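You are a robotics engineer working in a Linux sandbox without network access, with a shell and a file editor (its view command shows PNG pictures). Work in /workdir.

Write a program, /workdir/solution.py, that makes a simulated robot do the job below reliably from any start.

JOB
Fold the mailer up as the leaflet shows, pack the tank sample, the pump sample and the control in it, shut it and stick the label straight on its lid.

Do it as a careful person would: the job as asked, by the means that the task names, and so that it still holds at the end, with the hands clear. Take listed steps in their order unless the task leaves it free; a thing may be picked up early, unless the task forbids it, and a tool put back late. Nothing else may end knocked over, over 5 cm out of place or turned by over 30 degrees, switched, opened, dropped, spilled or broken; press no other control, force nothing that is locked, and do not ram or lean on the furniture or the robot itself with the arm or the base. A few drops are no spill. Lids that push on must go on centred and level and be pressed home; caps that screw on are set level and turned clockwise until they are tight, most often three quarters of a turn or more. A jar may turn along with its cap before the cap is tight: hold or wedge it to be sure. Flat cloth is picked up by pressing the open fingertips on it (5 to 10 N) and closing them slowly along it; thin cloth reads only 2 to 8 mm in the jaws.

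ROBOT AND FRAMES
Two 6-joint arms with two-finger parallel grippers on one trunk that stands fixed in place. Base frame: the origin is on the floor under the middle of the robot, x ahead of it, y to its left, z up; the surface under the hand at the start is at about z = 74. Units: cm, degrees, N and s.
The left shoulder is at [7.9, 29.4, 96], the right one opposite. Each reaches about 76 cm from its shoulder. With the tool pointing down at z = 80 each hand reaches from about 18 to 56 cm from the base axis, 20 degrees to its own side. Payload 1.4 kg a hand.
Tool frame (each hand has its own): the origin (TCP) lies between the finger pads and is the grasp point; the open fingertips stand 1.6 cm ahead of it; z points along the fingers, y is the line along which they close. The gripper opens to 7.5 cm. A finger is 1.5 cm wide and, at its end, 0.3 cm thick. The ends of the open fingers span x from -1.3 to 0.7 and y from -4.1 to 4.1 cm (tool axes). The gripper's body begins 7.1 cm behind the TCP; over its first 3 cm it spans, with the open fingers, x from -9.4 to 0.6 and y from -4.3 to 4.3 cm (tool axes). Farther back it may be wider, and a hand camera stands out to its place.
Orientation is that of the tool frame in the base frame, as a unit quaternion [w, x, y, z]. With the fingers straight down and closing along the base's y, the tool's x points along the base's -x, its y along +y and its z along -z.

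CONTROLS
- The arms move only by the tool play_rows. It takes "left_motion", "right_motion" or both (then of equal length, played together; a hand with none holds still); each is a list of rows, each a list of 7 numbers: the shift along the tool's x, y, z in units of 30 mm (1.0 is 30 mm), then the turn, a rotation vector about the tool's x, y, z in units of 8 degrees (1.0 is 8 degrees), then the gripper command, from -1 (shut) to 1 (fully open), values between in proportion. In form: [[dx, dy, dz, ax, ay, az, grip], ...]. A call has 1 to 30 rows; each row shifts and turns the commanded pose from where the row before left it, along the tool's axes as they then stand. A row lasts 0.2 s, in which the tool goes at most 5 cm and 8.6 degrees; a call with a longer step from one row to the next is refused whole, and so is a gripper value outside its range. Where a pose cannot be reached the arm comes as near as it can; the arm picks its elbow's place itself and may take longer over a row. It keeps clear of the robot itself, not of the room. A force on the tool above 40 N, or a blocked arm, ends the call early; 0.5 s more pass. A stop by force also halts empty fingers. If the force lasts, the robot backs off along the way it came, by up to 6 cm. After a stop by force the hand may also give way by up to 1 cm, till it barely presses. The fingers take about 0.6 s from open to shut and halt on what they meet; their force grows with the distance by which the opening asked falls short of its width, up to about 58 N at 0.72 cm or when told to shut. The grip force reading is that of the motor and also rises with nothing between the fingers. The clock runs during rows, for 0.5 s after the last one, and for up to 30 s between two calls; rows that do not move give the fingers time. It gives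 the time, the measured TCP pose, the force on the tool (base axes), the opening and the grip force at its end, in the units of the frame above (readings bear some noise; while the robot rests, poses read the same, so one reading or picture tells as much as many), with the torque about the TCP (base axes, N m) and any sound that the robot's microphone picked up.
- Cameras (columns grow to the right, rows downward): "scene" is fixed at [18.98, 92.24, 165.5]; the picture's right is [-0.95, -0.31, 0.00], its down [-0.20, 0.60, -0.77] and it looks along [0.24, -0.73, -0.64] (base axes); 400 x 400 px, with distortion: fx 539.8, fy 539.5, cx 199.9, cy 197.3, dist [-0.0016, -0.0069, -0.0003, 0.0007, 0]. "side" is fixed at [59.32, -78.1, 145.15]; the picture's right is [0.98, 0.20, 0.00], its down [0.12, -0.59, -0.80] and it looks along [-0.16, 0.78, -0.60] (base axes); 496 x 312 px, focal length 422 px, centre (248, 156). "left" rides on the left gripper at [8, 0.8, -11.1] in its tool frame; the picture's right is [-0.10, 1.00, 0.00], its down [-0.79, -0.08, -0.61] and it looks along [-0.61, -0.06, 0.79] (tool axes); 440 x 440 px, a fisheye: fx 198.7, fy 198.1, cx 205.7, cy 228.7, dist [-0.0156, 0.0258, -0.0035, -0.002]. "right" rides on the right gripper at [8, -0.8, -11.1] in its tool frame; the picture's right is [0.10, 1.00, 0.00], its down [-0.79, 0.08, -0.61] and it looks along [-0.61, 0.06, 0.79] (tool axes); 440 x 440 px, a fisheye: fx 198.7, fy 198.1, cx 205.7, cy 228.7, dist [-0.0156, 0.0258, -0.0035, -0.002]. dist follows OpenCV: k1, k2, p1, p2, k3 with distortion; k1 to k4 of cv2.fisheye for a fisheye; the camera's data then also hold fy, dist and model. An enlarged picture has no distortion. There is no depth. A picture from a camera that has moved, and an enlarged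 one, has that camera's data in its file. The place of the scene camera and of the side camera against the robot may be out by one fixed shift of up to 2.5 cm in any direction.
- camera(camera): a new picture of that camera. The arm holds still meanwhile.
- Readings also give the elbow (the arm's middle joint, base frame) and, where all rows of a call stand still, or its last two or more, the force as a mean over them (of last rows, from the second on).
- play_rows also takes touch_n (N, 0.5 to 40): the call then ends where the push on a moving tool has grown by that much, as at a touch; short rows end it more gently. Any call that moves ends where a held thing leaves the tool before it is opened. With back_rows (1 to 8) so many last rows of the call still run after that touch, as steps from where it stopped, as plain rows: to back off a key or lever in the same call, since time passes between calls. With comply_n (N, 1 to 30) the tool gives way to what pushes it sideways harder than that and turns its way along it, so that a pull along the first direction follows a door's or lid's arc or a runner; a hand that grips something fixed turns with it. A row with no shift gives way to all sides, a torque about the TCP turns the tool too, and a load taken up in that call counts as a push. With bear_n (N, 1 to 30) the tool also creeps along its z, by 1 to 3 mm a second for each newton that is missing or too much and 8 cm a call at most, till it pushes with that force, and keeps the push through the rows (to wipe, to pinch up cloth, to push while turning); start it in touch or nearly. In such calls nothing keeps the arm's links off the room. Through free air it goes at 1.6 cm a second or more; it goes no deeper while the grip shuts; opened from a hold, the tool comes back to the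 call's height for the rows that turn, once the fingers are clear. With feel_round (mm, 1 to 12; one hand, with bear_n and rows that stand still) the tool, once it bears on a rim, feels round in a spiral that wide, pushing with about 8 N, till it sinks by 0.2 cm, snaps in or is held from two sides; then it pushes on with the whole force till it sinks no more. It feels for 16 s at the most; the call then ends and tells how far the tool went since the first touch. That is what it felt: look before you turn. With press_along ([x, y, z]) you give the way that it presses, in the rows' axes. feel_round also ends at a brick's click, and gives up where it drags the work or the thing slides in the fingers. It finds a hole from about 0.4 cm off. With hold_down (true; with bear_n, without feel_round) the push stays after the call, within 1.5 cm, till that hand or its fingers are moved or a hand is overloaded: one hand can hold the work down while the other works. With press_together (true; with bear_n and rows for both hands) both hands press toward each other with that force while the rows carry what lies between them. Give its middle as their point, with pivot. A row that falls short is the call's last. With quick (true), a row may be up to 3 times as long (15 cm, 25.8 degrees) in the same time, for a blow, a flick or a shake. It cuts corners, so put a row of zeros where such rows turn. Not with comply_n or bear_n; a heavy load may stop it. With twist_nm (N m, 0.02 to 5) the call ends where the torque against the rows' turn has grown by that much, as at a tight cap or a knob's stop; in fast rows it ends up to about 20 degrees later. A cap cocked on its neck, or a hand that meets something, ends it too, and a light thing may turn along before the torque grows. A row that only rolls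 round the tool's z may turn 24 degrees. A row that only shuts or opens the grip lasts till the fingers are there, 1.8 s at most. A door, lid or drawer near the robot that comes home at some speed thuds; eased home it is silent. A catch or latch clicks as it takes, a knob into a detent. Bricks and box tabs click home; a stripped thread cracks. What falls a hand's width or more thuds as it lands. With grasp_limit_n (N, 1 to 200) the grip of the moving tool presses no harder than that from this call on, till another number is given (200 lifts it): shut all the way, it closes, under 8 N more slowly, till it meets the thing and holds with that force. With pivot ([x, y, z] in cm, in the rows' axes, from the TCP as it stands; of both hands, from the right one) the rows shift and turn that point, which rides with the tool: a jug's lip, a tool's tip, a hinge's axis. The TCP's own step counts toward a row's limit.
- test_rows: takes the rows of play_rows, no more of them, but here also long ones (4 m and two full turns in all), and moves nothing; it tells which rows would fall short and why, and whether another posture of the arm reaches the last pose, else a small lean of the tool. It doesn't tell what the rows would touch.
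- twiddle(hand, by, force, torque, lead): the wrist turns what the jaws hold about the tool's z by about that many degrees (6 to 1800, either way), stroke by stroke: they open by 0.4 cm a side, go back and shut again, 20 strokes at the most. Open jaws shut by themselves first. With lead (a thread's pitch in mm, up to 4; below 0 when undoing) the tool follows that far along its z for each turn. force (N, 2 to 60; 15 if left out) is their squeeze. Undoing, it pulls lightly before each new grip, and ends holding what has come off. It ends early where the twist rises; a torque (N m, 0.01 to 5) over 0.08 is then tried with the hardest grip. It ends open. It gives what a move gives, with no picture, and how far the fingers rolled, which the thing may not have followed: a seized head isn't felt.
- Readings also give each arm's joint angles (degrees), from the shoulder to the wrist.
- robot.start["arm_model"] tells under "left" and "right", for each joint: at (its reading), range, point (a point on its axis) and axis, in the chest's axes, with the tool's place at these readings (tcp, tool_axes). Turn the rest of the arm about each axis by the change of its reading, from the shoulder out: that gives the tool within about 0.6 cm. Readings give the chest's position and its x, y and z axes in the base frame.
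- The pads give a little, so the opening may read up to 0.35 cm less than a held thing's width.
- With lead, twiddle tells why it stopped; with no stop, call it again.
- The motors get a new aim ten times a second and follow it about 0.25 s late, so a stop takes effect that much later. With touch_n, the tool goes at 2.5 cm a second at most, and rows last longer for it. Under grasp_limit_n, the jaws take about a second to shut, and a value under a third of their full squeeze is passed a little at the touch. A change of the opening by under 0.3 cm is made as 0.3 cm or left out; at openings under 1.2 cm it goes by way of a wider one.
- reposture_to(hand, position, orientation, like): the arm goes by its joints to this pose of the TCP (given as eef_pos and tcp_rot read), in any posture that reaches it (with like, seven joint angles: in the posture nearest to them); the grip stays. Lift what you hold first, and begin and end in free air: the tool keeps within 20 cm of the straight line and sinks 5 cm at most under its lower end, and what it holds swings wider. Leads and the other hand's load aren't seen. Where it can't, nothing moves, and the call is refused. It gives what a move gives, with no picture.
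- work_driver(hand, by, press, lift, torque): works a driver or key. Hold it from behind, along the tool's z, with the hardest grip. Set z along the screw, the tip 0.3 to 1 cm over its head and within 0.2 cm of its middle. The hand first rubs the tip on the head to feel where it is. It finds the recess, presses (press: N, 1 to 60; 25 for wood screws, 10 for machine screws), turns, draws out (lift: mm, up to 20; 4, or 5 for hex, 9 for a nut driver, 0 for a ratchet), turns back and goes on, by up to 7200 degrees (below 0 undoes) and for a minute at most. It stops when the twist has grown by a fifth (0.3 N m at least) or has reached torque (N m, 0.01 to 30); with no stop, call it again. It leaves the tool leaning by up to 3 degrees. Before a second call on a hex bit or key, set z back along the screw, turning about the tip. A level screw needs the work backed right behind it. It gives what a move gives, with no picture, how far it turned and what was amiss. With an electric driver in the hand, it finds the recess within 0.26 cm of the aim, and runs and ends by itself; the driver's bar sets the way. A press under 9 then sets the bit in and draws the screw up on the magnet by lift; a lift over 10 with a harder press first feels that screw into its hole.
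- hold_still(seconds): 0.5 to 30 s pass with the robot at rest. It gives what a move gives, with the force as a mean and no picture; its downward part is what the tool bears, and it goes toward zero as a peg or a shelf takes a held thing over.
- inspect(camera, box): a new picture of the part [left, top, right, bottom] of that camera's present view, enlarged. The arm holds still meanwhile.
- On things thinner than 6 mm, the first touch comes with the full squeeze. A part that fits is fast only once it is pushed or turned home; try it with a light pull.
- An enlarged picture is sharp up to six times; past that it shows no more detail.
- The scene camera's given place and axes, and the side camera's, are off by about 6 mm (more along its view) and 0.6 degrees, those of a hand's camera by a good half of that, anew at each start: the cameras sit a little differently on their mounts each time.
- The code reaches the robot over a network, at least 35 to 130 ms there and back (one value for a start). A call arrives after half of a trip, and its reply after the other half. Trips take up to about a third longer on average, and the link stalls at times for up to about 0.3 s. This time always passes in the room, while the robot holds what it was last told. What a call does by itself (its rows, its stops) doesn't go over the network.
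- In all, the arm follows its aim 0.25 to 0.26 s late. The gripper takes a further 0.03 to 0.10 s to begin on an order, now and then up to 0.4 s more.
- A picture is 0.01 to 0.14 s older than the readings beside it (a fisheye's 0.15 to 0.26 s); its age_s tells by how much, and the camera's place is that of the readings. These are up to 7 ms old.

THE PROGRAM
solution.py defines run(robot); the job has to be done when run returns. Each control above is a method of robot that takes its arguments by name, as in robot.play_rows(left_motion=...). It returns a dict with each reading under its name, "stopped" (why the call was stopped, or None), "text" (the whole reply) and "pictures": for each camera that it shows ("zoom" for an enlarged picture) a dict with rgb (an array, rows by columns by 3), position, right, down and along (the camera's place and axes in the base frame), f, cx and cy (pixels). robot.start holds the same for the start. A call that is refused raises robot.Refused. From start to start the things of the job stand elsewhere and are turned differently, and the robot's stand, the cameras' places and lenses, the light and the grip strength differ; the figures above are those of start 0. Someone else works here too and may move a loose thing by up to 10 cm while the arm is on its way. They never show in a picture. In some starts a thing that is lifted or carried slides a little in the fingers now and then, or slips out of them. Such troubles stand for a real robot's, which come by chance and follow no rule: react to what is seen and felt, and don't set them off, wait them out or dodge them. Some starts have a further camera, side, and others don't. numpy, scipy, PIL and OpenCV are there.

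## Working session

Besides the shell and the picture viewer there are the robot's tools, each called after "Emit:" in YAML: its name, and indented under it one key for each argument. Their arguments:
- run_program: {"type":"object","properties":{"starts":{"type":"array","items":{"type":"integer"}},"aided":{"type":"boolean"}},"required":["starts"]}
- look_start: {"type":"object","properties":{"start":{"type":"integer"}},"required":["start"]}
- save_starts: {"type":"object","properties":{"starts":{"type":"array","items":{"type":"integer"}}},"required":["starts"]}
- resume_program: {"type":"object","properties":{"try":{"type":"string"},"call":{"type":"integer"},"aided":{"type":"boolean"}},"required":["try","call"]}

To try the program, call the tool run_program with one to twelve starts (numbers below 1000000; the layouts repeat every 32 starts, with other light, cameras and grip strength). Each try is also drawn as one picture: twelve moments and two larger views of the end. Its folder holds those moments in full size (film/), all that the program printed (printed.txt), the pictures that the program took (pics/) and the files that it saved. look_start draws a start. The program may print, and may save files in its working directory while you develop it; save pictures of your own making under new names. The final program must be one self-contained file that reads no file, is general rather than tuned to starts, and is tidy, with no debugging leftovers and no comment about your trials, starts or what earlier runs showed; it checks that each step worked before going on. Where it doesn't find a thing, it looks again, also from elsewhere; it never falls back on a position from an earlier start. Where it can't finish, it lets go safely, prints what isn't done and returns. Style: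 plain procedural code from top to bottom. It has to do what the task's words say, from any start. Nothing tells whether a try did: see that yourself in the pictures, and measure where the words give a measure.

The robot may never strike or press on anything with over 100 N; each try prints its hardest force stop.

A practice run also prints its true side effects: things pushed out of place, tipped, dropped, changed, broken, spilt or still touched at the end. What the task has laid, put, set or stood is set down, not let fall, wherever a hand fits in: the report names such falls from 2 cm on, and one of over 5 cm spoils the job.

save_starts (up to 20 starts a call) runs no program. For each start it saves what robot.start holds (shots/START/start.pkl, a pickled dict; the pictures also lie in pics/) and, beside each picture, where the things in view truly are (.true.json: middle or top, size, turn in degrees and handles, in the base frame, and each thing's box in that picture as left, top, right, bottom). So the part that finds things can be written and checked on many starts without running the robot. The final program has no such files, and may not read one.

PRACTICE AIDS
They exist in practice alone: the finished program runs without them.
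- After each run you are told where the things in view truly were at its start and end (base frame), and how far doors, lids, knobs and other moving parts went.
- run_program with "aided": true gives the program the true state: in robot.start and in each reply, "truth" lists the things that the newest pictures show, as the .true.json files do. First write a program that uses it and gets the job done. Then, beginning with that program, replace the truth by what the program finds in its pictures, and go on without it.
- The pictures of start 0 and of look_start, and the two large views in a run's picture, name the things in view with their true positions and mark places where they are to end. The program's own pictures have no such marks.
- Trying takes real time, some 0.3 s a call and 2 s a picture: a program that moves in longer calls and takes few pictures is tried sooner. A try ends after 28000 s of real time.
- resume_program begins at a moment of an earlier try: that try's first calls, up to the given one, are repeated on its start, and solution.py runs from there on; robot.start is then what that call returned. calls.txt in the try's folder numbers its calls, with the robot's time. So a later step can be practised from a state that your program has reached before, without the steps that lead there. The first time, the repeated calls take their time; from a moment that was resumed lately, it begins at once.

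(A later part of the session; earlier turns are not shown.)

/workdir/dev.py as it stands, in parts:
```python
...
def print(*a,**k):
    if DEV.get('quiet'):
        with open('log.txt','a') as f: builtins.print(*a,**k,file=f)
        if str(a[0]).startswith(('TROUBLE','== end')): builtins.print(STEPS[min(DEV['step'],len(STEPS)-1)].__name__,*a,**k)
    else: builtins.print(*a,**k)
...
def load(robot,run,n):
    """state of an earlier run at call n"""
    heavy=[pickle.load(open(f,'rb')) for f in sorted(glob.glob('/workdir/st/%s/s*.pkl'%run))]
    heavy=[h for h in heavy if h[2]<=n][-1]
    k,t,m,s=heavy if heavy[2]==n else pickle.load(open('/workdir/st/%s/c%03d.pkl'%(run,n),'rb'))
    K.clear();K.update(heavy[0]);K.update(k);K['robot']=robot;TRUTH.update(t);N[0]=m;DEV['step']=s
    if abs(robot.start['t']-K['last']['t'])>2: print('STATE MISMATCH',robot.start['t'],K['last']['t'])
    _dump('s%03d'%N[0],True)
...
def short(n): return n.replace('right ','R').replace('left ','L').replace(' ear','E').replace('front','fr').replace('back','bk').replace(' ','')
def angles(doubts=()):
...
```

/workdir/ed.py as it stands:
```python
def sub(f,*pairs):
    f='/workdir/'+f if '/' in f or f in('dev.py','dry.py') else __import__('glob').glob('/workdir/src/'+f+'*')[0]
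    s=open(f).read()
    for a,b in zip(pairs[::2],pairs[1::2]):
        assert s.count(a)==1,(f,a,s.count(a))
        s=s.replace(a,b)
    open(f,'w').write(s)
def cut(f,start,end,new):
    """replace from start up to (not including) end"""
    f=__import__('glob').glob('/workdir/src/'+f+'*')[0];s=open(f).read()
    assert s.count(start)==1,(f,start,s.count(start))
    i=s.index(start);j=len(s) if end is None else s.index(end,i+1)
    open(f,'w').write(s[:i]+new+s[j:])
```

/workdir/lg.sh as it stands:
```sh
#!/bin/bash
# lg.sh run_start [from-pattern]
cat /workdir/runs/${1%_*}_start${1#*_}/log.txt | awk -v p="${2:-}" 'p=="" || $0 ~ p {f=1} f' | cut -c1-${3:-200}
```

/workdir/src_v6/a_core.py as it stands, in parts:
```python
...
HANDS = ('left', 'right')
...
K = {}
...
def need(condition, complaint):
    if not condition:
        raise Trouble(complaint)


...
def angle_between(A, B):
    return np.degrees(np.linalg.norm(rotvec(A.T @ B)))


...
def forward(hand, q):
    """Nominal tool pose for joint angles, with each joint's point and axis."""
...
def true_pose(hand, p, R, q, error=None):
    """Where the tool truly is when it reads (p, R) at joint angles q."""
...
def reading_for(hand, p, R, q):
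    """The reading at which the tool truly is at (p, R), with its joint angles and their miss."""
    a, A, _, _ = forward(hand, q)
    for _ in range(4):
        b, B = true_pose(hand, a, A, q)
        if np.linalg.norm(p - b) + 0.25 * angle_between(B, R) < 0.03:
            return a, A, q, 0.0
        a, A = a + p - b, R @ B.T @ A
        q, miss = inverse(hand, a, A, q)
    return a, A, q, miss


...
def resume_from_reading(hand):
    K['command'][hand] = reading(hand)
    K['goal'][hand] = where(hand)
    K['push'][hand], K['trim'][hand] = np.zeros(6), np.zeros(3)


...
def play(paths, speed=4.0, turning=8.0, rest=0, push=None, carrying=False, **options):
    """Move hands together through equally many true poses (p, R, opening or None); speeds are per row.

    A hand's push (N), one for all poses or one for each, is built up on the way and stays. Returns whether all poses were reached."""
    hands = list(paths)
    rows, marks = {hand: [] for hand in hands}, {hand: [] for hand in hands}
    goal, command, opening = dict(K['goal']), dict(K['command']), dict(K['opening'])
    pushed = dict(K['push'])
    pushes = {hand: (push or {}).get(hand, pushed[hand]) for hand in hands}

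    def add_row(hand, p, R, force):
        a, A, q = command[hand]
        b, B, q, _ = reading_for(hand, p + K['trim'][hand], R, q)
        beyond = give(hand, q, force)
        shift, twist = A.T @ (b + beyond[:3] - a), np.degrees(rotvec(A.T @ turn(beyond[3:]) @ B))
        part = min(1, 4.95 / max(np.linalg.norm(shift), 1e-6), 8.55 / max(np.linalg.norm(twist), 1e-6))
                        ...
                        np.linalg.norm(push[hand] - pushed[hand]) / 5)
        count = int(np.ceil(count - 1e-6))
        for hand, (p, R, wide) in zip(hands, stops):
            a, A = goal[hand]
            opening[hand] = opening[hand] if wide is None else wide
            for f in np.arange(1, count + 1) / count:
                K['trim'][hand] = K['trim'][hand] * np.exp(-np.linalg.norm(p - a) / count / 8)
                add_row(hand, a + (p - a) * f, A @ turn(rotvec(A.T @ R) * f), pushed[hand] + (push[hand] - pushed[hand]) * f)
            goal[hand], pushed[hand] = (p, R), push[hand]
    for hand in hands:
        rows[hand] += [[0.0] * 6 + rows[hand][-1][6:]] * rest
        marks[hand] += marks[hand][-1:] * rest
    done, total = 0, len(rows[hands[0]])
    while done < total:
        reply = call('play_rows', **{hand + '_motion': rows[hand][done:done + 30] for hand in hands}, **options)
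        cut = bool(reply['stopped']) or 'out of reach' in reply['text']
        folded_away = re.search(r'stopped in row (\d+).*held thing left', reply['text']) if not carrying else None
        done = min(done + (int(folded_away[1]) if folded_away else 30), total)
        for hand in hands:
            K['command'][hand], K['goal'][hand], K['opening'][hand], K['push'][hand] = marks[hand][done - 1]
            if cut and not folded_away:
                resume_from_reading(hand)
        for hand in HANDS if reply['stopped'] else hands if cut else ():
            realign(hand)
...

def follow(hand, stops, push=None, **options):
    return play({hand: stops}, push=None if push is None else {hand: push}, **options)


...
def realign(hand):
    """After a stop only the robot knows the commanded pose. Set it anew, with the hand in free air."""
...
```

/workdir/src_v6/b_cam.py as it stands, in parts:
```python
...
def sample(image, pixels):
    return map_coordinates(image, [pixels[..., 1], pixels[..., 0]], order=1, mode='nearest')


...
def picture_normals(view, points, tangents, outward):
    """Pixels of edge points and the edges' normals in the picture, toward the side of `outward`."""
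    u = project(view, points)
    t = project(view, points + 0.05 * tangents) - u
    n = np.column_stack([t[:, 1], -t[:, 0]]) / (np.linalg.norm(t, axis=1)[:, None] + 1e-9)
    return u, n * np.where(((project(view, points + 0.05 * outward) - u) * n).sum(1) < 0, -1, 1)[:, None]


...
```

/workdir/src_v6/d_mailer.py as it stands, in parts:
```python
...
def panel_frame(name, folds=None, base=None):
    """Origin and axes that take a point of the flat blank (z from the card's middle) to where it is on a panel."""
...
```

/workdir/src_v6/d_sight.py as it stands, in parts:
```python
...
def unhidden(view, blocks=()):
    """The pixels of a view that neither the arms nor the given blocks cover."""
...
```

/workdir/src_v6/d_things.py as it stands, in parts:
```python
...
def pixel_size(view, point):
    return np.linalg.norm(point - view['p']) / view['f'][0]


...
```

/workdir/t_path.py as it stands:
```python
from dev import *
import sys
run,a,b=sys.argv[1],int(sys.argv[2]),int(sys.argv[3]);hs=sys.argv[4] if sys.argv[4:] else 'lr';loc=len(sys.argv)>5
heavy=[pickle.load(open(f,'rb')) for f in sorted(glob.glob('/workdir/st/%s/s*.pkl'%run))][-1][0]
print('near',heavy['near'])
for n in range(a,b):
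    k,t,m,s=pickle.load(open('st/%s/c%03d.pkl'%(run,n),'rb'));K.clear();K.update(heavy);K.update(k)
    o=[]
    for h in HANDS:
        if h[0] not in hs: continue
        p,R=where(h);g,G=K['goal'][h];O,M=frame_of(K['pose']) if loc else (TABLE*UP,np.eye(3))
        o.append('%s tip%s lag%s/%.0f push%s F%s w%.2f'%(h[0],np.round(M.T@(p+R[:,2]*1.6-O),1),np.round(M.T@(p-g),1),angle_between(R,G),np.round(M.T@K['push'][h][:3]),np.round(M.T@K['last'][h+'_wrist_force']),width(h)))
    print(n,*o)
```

View /workdir/v/a.png

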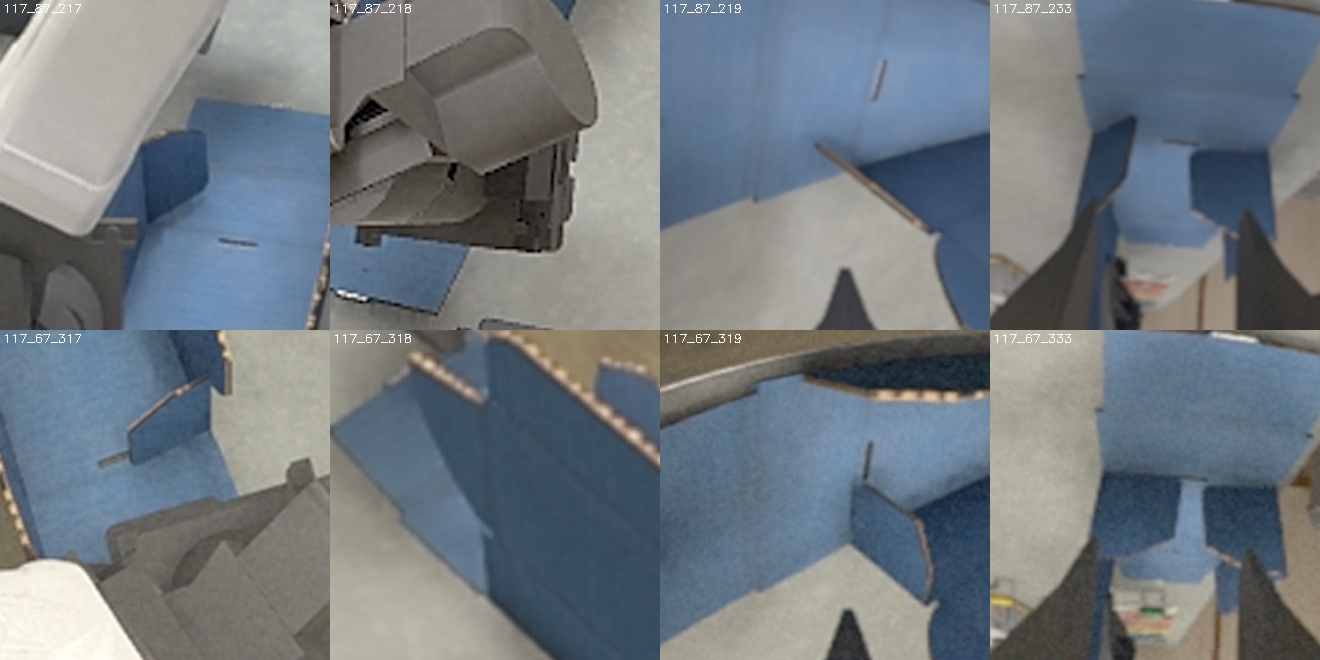

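```bash
cd /workdir; cat > t_ear.py <<'E'
from dev import *
import sys
def flap_angle(view, name, angles):
    """The angle at which a flap's free edges fit a view best. They show even in front of other card."""
    edge = FINE_RIMS[name]
    edge = edge[np.abs(edge[:, 0, 0]) > abs(PANELS[name][1][0]) + 1]
    f = np.log(cv2.GaussianBlur(view['rgb'].astype(np.float32), (0, 0), 0.7) + 12)
    slope = np.stack([cv2.Sobel(f, -1, 1, 0), cv2.Sobel(f, -1, 0, 1)], 3) / 8
    free = unhidden(view)
    def evidence(angle):
        origin, axes = panel_frame(name, {name: angle})
        u, n = picture_normals(view, origin + edge[:, 0] @ axes.T, edge[:, 1] @ axes.T, edge[:, 2] @ axes.T)
        reach = 0.35 / pixel_size(view, origin + axes @ edge[0, 0])
        v = np.clip(np.round(u[:, None] + np.linspace(-reach, reach, 7)[:, None] * n[:, None]).astype(int), 0, np.array(free.shape[::-1]) - 1)
        g = slope[v[..., 1], v[..., 0]]
        across, along = (np.abs(np.einsum('nkcd,nd->nkc', g, d)).sum(2) for d in (n, n[:, ::-1] * (1, -1)))
        return np.mean(np.minimum((across - along).max(1), 0.2) * (sample(free, u) > 0))
    e=[evidence(a) for a in angles]
    return angles[int(np.argmax(e))],max(e),e
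if __name__=='__main__':
  for f in sorted(glob.glob('views/11[4-7]_*_right.pkl')+glob.glob('views/11[4-7]_*_left.pkl')):
    h=f.split('_')[-1][:-4];run='_'.join(f[6:].split('_')[:2]);n=int(f.split('_')[2])
    try: k,t,m,s=pickle.load(open('st/%s/c%03d.pkl'%(run,n),'rb'))
    except Exception: continue
    if s!=(5 if h=='right' else 7): continue
    d=pickle.load(open(f,'rb'))
    if not d['folds'].get(h+' back ear') or d['folds'].get(h+' front ear',0)>45 and False: continue
    K.update(pose=k['pose'],folds=dict(k['folds']));out=[]
    for name in (h+' back ear',h+' front ear'):
        if name.endswith('front ear') and K['folds'].get(name,0)<45: continue
        a,e,es=flap_angle(d['view'],name,np.arange(-5,131,5))
        tr=d['truth'].get('mailer '+name)
        out.append('%s %d (%.0f%s) e=%.2f/%.2f'%(short(name),a,tr['now'],'' if tr['n']>=n-3 else '~',e,max(x for x,b in zip(es,np.arange(-5,131,5)) if abs(b-a)>20)))
    print(f[6:-4],*out)
E
OMP_NUM_THREADS=1 python3 t_ear.py | cut -c1-120
```

```text
115_38_199_right RbkE 75 (75) e=0.19/0.12
115_38_300_left LbkE 75 (78~) e=0.19/0.11
115_46_339_right RbkE 85 (80) e=0.19/0.11
115_46_404_left LbkE 75 (78~) e=0.19/0.11
115_51_230_right RbkE -5 (-1~) e=0.09/0.05
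115_51_234_right RbkE 0 (-1~) e=0.05/0.02
115_51_246_right RbkE 5 (-1~) e=0.04/0.02
115_51_251_right RbkE 0 (-1~) e=0.04/0.03
115_51_262_right RbkE 0 (-1~) e=0.05/0.03
115_51_267_right RbkE 0 (-1~) e=0.04/0.03
115_53_231_right RbkE 80 (77) e=0.20/0.11
115_53_370_left LbkE 85 (82~) e=0.19/0.13
115_55_248_right RbkE 80 (76) e=0.19/0.14
115_55_312_left LbkE 80 (81~) e=0.19/0.11
115_57_254_right RbkE 80 (80~) e=0.18/0.11
115_57_378_left LbkE 55 (54~) e=0.19/0.07
115_59_321_right RbkE 75 (73) e=0.19/0.12
115_59_458_left LbkE 75 (81~) e=0.19/0.13
117_65_360_right RbkE 80 (76~) e=0.19/0.12
117_65_425_left LbkE 90 (86~) e=0.20/0.11
117_67_319_right RbkE 80 (81~) e=0.17/0.11
117_67_381_left LbkE 75 (79~) e=0.19/0.11
117_68_259_right RbkE 85 (80) e=0.18/0.11
117_68_327_left LbkE 75 (78~) e=0.19/0.12
117_69_183_right RbkE 80 (84) e=0.19/0.10
117_69_247_left LbkE 85 (82~) e=0.19/0.13
117_70_183_right RbkE 75 (78) e=0.19/0.12
117_70_248_left LbkE 80 (81~) e=0.19/0.13
117_72_328_right RbkE 80 (83) e=0.17/0.11
117_72_392_left LbkE 85 (84~) e=0.20/0.11
117_73_215_right RbkE 80 (81) e=0.19/0.11
117_73_279_left LbkE 80 (80~) e=0.19/0.11
117_81_270_right RbkE 90 (92~) e=0.19/0.11
117_81_334_left LbkE 85 (82~) e=0.20/0.12
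117_85_358_right RbkE 80 (82) e=0.18/0.11
117_87_219_right RbkE 35 (36) e=0.19/0.08
117_89_212_right RbkE 80 (82) e=0.17/0.11
117_89_276_left LbkE 90 (83~) e=0.20/0.11
```

```bash
cd /workdir; sed -i "s/c%03d.pkl'%(run,n),/c%03d.pkl'%(run,n-1),/" t_ear.py; OMP_NUM_THREADS=1 python3 t_ear.py | grep frE | cut -c1-120
```

```text
115_38_213_right RbkE 80 (75~) e=0.19/0.17 RfrE 70 (96~) e=0.16/0.14
115_38_310_left LbkE 70 (78~) e=0.18/0.15 LfrE 85 (95~) e=0.16/0.14
115_46_353_right RbkE 85 (80~) e=0.19/0.16 RfrE 90 (99~) e=0.17/0.13
115_46_414_left LbkE 5 (78~) e=0.17/0.17 LfrE 80 (100~) e=0.17/0.16
115_53_245_right RbkE 85 (77~) e=0.19/0.16 RfrE 75 (101~) e=0.17/0.16
115_53_380_left LbkE 80 (82~) e=0.17/0.17 LfrE 100 (100~) e=0.17/0.14
115_55_262_right RbkE 80 (76~) e=0.17/0.16 RfrE 90 (96~) e=0.17/0.15
115_55_321_left LbkE 95 (81~) e=0.18/0.17 LfrE 10 (105~) e=0.18/0.16
115_57_268_right RbkE 80 (79~) e=0.18/0.17 RfrE -5 (43~) e=0.13/0.10
115_57_388_left LbkE 55 (56~) e=0.15/0.13 LfrE 130 (100~) e=0.13/0.10
115_59_335_right RbkE 85 (73~) e=0.17/0.17 RfrE 75 (103~) e=0.17/0.14
115_59_468_left LbkE 75 (81~) e=0.17/0.17 LfrE 80 (96~) e=0.17/0.15
117_65_374_right RbkE 80 (76~) e=0.19/0.16 RfrE 80 (102~) e=0.15/0.13
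117_65_434_left LbkE 85 (86~) e=0.18/0.16 LfrE 75 (96~) e=0.16/0.13
117_67_333_right RbkE 95 (81~) e=0.19/0.17 RfrE 75 (103~) e=0.15/0.13
117_67_391_left LbkE 70 (78~) e=0.19/0.16 LfrE 95 (94~) e=0.13/0.08
117_68_273_right RbkE 85 (80~) e=0.18/0.17 RfrE 70 (101~) e=0.16/0.14
117_68_337_left LbkE 75 (78~) e=0.18/0.16 LfrE 85 (97~) e=0.16/0.14
117_69_197_right RbkE 85 (84~) e=0.17/0.16 RfrE 80 (95~) e=0.17/0.13
117_69_256_left LbkE 75 (82~) e=0.18/0.14 LfrE 15 (99~) e=0.18/0.16
117_70_197_right RbkE 90 (78~) e=0.18/0.17 RfrE 75 (102~) e=0.16/0.16
117_70_258_left LbkE 90 (81~) e=0.17/0.14 LfrE 95 (103~) e=0.17/0.14
117_72_342_right RbkE 95 (82~) e=0.18/0.16 RfrE 70 (105~) e=0.16/0.14
117_72_402_left LbkE 75 (84~) e=0.17/0.16 LfrE 85 (102~) e=0.16/0.14
117_73_229_right RbkE 95 (81~) e=0.19/0.16 RfrE 80 (102~) e=0.17/0.16
117_73_289_left LbkE 85 (80~) e=0.18/0.17 LfrE 115 (106~) e=0.18/0.16
117_81_284_right RbkE 105 (92~) e=0.18/0.16 RfrE 75 (106~) e=0.15/0.13
117_81_343_left LbkE 80 (82~) e=0.18/0.14 LfrE 85 (98~) e=0.16/0.13
117_85_372_right RbkE 85 (82~) e=0.18/0.16 RfrE 70 (98~) e=0.16/0.14
117_87_233_right RbkE -5 (36~) e=0.15/0.14 RfrE 15 (113~) e=0.16/0.16
117_89_226_right RbkE 90 (82~) e=0.18/0.16 RfrE 75 (101~) e=0.17/0.14
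117_89_285_left LbkE 80 (83~) e=0.18/0.14 LfrE 90 (101~) e=0.17/0.15
```

```bash
cd /workdir; python3 t_path.py 117_85 372 380 lr loc | cut -c1-200; sed -n 373,379p runs/117_start85/calls.txt; grep -h "out of reach" runs/11*/log.txt | sed 's/.*! *[0-9]* //; s/approached as far as the arm can//' | cut -c1-170 | sort | uniq -c | sort -rn | head -50
```

```text
near 24.75
372 l tip[-7.7 5.1 4.9] lag[-0.1 -0.2 -0.5]/1 push[0 0 -10] F[0 0 8] w0.23 r tip[19.2 1.6 8.1] lag[0 0.1 0.2]/0 push[0 0 0] F[0 -1 0] w4.76
373 l tip[-7.6 5.1 4.9] lag[-0.1 -0.2 -0.5]/1 push[0 0 -10] F[0 0 7] w0.23 r tip[25.5 0.1 10.5] lag[0.2 0.1 0.3]/1 push[0 0 0] F[-1 1 3] w5.03
374 l tip[-7.9 5.1 8.5] lag[0 0 0]/0 push[0 0 0] F[0 0 0] w0.23 r tip[25.5 0.1 10.5] lag[0.2 0.1 0.3]/1 push[0 0 0] F[0 0 1] w5.03
375 l tip[-7.9 5 8.4] lag[0 0 -0.1]/0 push[0 0 0] F[0 0 0] w0.23 r tip[25.5 0.1 10.5] lag[0.2 0.1 0.3]/1 push[0 0 0] F[-1 0 0] w5.03
376 l tip[-7.9 5 8.5] lag[0 0 -0.1]/0 push[0 0 0] F[0 -1 0] w0.23 r tip[21.2 -0.1 6.9] lag[0.3 -0.1 0.3]/0 push[0 0 0] F[0 1 1] w5.03
377 l tip[-7.8 4.9 8.8] lag[0 0 0]/0 push[0 0 0] F[0 0 0] w0.23 r tip[21.2 -0.1 7] lag[0 0 0]/0 push[0 0 0] F[-1 1 -2] w5.03
378 l tip[-7.8 4.9 8.8] lag[0 0.1 0]/0 push[0 0 0] F[1 0 -1] w0.23 r tip[21.2 -0.1 7] lag[0 0 0]/0 push[0 0 0] F[0 0 -1] w5.03
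379 l tip[-7.9 4.9 8.7] lag[-0.1 0 -0.2]/0 push[0 0 0] F[-1 4 0] w0.23 r tip[21.2 -0.1 7] lag[0 0 0]/0 push[0 0 0] F[0 0 0] w5.03
373 662.1 s play_rows
374 663.6 s play_rows
375 664.4 s reposture_to
376 666.0 s play_rows
377 667.1 s play_rows
378 667.9 s reposture_to
379 668.8 s reposture_to
      6 left hand out of reach, : row 2 (row 2: joint 4 at its end (1 is at the shoulder); short by 1.0 cm and 2.0 degrees)
      3 left hand out of reach, : row 2 (row 2: joint 4 at its end (1 is at the shoulder); short by 0.9 cm and 2.0 degrees)
      3 left hand out of reach, : row 1 (row 1: joint 4 at its end (1 is at the shoulder); short by 0.4 cm and 1.0 degrees)
      2 right hand out of reach, : row 7 (row 7: the arm would meet the robot's body; short by 0.4 cm and 0.0 degrees)
      2 right hand out of reach, : row 18 (row 18: joint 4 at its end (1 is at the shoulder); short by 1.0 cm and 5.0 degrees)
      2 right hand out of reach, : row 1 (row 1: joint 4 at its end (1 is at the shoulder); short by 1.0 cm and 3.0 degrees)
      2 left hand out of reach, : row 4 (row 4: joint 4 at its end (1 is at the shoulder); short by 2.1 cm and 0.0 degrees)
      2 left hand out of reach, : row 3 (row 3: joint 4 at its end (1 is at the shoulder); short by 0.6 cm and 1.0 degrees)
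      2 left hand out of reach, : row 2 (row 2: joint 4 at its end (1 is at the shoulder); short by 0.6 cm and 1.0 degrees)
      2 left hand out of reach, : row 1 (row 1: joint 6 at its end (1 is at the shoulder); short by 3.2 cm and 1.0 degrees)
      1 right hand out of reach, : row 9 (row 9: joint 4 at its end (1 is at the shoulder); short by 1.1 cm and 5.0 degrees)
      1 right hand out of reach, : row 9 (row 9: joint 4 at its end (1 is at the shoulder); short by 1.0 cm and 5.0 degrees)
      1 right hand out of reach, : row 7 (row 7: joint 4 at its end (1 is at the shoulder); short by 0.4 cm and 6.0 degrees) | the right wrist leant on something, up to 46 N | 
      1 right hand out of reach, : row 4 (row 4: joint 6 at its end (1 is at the shoulder); short by 1.0 cm and 1.0 degrees)
      1 right hand out of reach, : row 3 (row 3: the arm would meet the robot's body; short by 1.2 cm and 2.0 degrees)
      1 right hand out of reach, : row 2 (row 2: the arm would meet the robot's body; short by 1.4 cm and 0.0 degrees) | hardest press of base, trunk or arm so far: 46 N
      1 right hand out of reach, : row 2 (row 2: the arm would meet the robot's body; short by 0.9 cm and 2.0 degrees)
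      1 right hand out of reach, : row 2 (row 2: the arm would meet the robot's body; short by 0.3 cm and 1.0 degrees)
      1 right hand out of reach, : row 2 (row 2: joint 4 at its end (1 is at the shoulder); short by 3.8 cm and 0.0 degrees)
      1 right hand out of reach, : row 2 (row 2: joint 4 at its end (1 is at the shoulder); short by 2.2 cm and 1.0 degrees)
      1 right hand out of reach, : row 2 (row 2: joint 4 at its end (1 is at the shoulder); short by 2.2 cm and 0.0 degrees)
      1 right hand out of reach, : row 2 (row 2: joint 4 at its end (1 is at the shoulder); short by 2.1 cm and 0.0 degrees)
      1 right hand out of reach, : row 2 (row 2: joint 4 at its end (1 is at the shoulder); short by 1.4 cm and 0.0 degrees)
      1 right hand out of reach, : row 2 (row 2: joint 4 at its end (1 is at the shoulder); short by 1.1 cm and 1.0 degrees)
      1 right hand out of reach, : row 2 (row 2: joint 4 at its end (1 is at the shoulder); short by 1.1 cm and 0.0 degrees)
      1 right hand out of reach, : row 2 (row 2: joint 3 at its end (1 is at the shoulder); short by 2.9 cm and 0.0 degrees)
      1 right hand out of reach, : row 14 (row 14: the arm would meet the robot's body; short by 2.6 cm and 0.0 degrees)
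      1 right hand out of reach, : row 14 (row 14: the arm would meet the robot's body; short by 1.8 cm and 0.0 degrees)
      1 right hand out of reach, : row 10 (row 10: the arm would meet the robot's body; short by 0.4 cm and 2.0 degrees)
      1 right hand out of reach, : row 1 (row 1: the arm would meet the robot's body; short by 1.6 cm and 0.0 degrees)
      1 right hand out of reach, : row 1 (row 1: joint 4 at its end (1 is at the shoulder); short by 3.5 cm and 0.0 degrees)
      1 right hand out of reach, : row 1 (row 1: joint 4 at its end (1 is at the shoulder); short by 3.2 cm and 1.0 degrees)
      1 right hand out of reach, : row 1 (row 1: joint 4 at its end (1 is at the shoulder); short by 3.0 cm and 5.0 degrees)
      1 right hand out of reach, : row 1 (row 1: joint 4 at its end (1 is at the shoulder); short by 2.3 cm and 4.0 degrees)
      1 right hand out of reach, : row 1 (row 1: joint 4 at its end (1 is at the shoulder); short by 1.9 cm and 4.0 degrees)
      1 right hand out of reach, : row 1 (row 1: joint 4 at its end (1 is at the shoulder); short by 1.8 cm and 3.0 degrees)
      1 right hand out of reach, : row 1 (row 1: joint 4 at its end (1 is at the shoulder); short by 0.5 cm and 1.0 degrees)
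      1 right hand out of reach, : row 1 (row 1: joint 4 at its end (1 is at the shoulder); short by 0.4 cm and 1.0 degrees)
      1 right hand out of reach, : row 1 (row 1: joint 3 at its end (1 is at the shoulder); short by 1.9 cm and 0.0 degrees)
      1 right hand out of reach, : row 1 (row 1: joint 3 at its end (1 is at the shoulder); short by 1.5 cm and 0.0 degrees)
      1 left hand out of reach, : row 9 (row 9: joint 4 at its end (1 is at the shoulder); short by 0.6 cm and 3.0 degrees)
      1 left hand out of reach, : row 7 (row 7: joint 4 at its end (1 is at the shoulder); short by 0.9 cm and 4.0 degrees)
      1 left hand out of reach, : row 6 (row 6: joint 4 at its end (1 is at the shoulder); short by 1.0 cm and 4.0 degrees)
      1 left hand out of reach, : row 6 (row 6: joint 4 at its end (1 is at the shoulder); short by 0.6 cm and 2.0 degrees)
      1 left hand out of reach, : row 5 (row 5: joint 6 at its end (1 is at the shoulder); short by 1.5 cm and 2.0 degrees)
      1 left hand out of reach, : row 5 (row 5: joint 6 at its end (1 is at the shoulder); short by 0.7 cm and 2.0 degrees)
      1 left hand out of reach, : row 5 (row 5: joint 4 at its end (1 is at the shoulder); short by 0.7 cm and 6.0 degrees)
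      1 left hand out of reach, : row 5 (row 5: joint 4 at its end (1 is at the shoulder); short by 0.4 cm and 2.0 degrees)
      1 left hand out of reach, : row 5 (row 5: joint 4 at its end (1 is at the shoulder); short by 0.3 cm and 1.0 degrees)
      1 left hand out of reach, : row 4 (row 4: the arm would meet the other arm; short by 1.3 cm and 2.0 degrees)
```

```bash
cd /workdir; for s in 65 67 68 69 70 72 73 81 83 85 87 89; do echo -n "$s: "; ./lg.sh 117_$s '== 2' 150 | sed '/== 3/q' | grep -oE 'TROUBLE [0-9]* [a-z_]* the [a-z]*|fr=[-0-9]*\([-0-9]*\)|sample \[|control \[' | sed 's/TROUBLE [0-9]* /T:/; s/_front_wall the//; s/sample \[\|control \[/J/' | tr '\n' ' '; echo; done
```

```text
65: fr=0(-0) fr=0(-0) fr=0(-0) fr=0(0) fr=0(-0) fr=0(-0) fr=0(-0) fr=0(0) fr=0(0) fr=0(0) T:drag_blank the left fr=0(0) fr=5(4) fr=5(5) fr=9(8) fr=16(15) fr=23(23) fr=32(32) fr=56(57) 
67: fr=0(-0) J J J fr=0(0) J fr=0(0) fr=0(0) fr=0(0) fr=0(0) fr=0(0) fr=5(4) T:pry left fr=7(6) fr=14(13) fr=20(19) fr=26(25) fr=31(31) fr=31(31) fr=60(60) 
68: fr=0(-0) J J fr=0(-0) fr=0(-0) fr=0(-0) fr=0(-0) fr=5(3) fr=8(7) fr=20(19) T:pry left fr=38(39) fr=38(37) fr=60(60) 
69: fr=0(-0) fr=0(-0) fr=5(6) fr=10(10) fr=17(17) fr=24(24) fr=40(41) fr=56(57) 
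70: fr=0(-0) J fr=0(-0) fr=6(5) fr=15(15) fr=24(24) fr=29(29) fr=60(61) 
72: fr=0(-0) J J J fr=0(1) fr=0(0) fr=0(0) fr=0(0) fr=0(0) fr=0(0) fr=0(0) fr=0(0) fr=0(0) fr=5(6) fr=15(15) fr=21(20) fr=25(25) fr=59(59) 
73: fr=0(-0) J fr=0(-0) fr=5(3) fr=8(6) fr=16(13) fr=24(22) fr=28(27) fr=53(53) 
81: fr=0(-0) J fr=0(-0) fr=6(7) fr=18(18) fr=25(26) fr=31(31) fr=37(38) T:pry left fr=62(63) 
83: fr=0(-0) fr=0(-0) T:pry left fr=0(-0) fr=4(2) fr=9(6) fr=6(4) fr=13(11) fr=22(20) fr=28(27) fr=50(51) 
85: fr=0(-0) J J fr=0(0) fr=0(2) fr=0(-0) fr=0(-0) J J J fr=0(-0) fr=0(-0) fr=0(-0) fr=0(-0) fr=6(6) fr=18(19) fr=24(25) fr=28(29) fr=59(59) 
87: fr=0(-0) fr=0(-0) fr=5(7) fr=6(8) fr=10(11) fr=18(19) fr=24(25) fr=29(30) T:pry left fr=30(31) fr=52(52) 
89: fr=0(-0) J fr=0(-0) J fr=5(5) fr=10(9) fr=18(17) fr=25(25) fr=54(53) 
```

```bash
cd /workdir; cat ed.py; cat > e1.py <<'E'
from ed import *
sub('a_', """    a, A, _, _ = forward(hand, q)
    for _ in range(4):
        b, B = true_pose(hand, a, A, q)
        if np.linalg.norm(p - b) + 0.25 * angle_between(B, R) < 0.03:
            return a, A, q, 0.0
""", """    (a, A, _, _), miss = forward(hand, q), 0.0
    for _ in range(4):
        b, B = true_pose(hand, a, A, q)
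        if np.linalg.norm(p - b) + 0.25 * angle_between(B, R) < 0.03:
            break
""")
sub('a_', """    A hand's push (N), one for all poses or one for each, is built up on the way and stays. Returns whether all poses were reached.\"\"\"
    hands = list(paths)
    rows, marks = {hand: [] for hand in hands}, {hand: [] for hand in hands}
""", """    A hand's push (N), one for all poses or one for each, is built up on the way and stays.
    A pose that is out of reach is left out. Returns whether the last one was reached.\"\"\"
    hands, ends = list(paths), []
    rows, marks = {hand: [] for hand in hands}, {hand: [] for hand in hands}
""", """            goal[hand], pushed[hand] = (p, R), push[hand]
""", """            goal[hand], pushed[hand] = (p, R), push[hand]
        ends.append(len(rows[hands[0]]))
""")
cut('a_', "        cut = bool(reply['stopped'])", "def follow(", """        short = re.search(r'out of reach.*?row (\\d+)', reply['text'])
        folded_away = None if carrying else re.search(r'stopped in row (\\d+).*held thing left', reply['text'])
        done = min(done + int((folded_away or short or (0, 30))[1]), total)
        for hand in hands:
            K['command'][hand], K['goal'][hand], K['opening'][hand], K['push'][hand] = marks[hand][done - 1]
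            if (reply['stopped'] or short) and not folded_away:
                resume_from_reading(hand)
        for hand in HANDS if reply['stopped'] else hands if short else ():
            realign(hand)
        need(folded_away or not reply['stopped'], f"the {' and the '.join(hands)} hand was stopped ({reply['stopped']})")
        if short and not folded_away:
            k = np.searchsorted(ends, done) + 1
            return k < len(ends) and play({hand: paths[hand][k:] for hand in hands}, speed, turning, rest,
                                          {hand: force[k:] if isinstance(force, list) else force for hand, force in pushes.items()}, carrying, **options)
    return True


""")
E
python3 e1.py; sed -n '/^def play/,/^def follow/p' src/a_core.py | tail -32
```

```text
def sub(f,*pairs):
    f='/workdir/'+f if '/' in f or f in('dev.py','dry.py') else __import__('glob').glob('/workdir/src/'+f+'*')[0]
    s=open(f).read()
    for a,b in zip(pairs[::2],pairs[1::2]):
        assert s.count(a)==1,(f,a,s.count(a))
        s=s.replace(a,b)
    open(f,'w').write(s)
def cut(f,start,end,new):
    """replace from start up to (not including) end"""
    f=__import__('glob').glob('/workdir/src/'+f+'*')[0];s=open(f).read()
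    assert s.count(start)==1,(f,start,s.count(start))
    i=s.index(start);j=len(s) if end is None else s.index(end,i+1)
    open(f,'w').write(s[:i]+new+s[j:])
        for hand, (p, R, wide) in zip(hands, stops):
            a, A = goal[hand]
            opening[hand] = opening[hand] if wide is None else wide
            for f in np.arange(1, count + 1) / count:
                K['trim'][hand] = K['trim'][hand] * np.exp(-np.linalg.norm(p - a) / count / 8)
                add_row(hand, a + (p - a) * f, A @ turn(rotvec(A.T @ R) * f), pushed[hand] + (push[hand] - pushed[hand]) * f)
            goal[hand], pushed[hand] = (p, R), push[hand]
        ends.append(len(rows[hands[0]]))
    for hand in hands:
        rows[hand] += [[0.0] * 6 + rows[hand][-1][6:]] * rest
        marks[hand] += marks[hand][-1:] * rest
    done, total = 0, len(rows[hands[0]])
    while done < total:
        reply = call('play_rows', **{hand + '_motion': rows[hand][done:done + 30] for hand in hands}, **options)
        short = re.search(r'out of reach.*?row (\d+)', reply['text'])
        folded_away = None if carrying else re.search(r'stopped in row (\d+).*held thing left', reply['text'])
        done = min(done + int((folded_away or short or (0, 30))[1]), total)
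        for hand in hands:
            K['command'][hand], K['goal'][hand], K['opening'][hand], K['push'][hand] = marks[hand][done - 1]
            if (reply['stopped'] or short) and not folded_away:
                resume_from_reading(hand)
        for hand in HANDS if reply['stopped'] else hands if short else ():
            realign(hand)
        need(folded_away or not reply['stopped'], f"the {' and the '.join(hands)} hand was stopped ({reply['stopped']})")
        if short and not folded_away:
            k = np.searchsorted(ends, done) + 1
            return k < len(ends) and play({hand: paths[hand][k:] for hand in hands}, speed, turning, rest,
                                          {hand: force[k:] if isinstance(force, list) else force for hand, force in pushes.items()}, carrying, **options)
    return True


def follow(hand, stops, push=None, **options):
```

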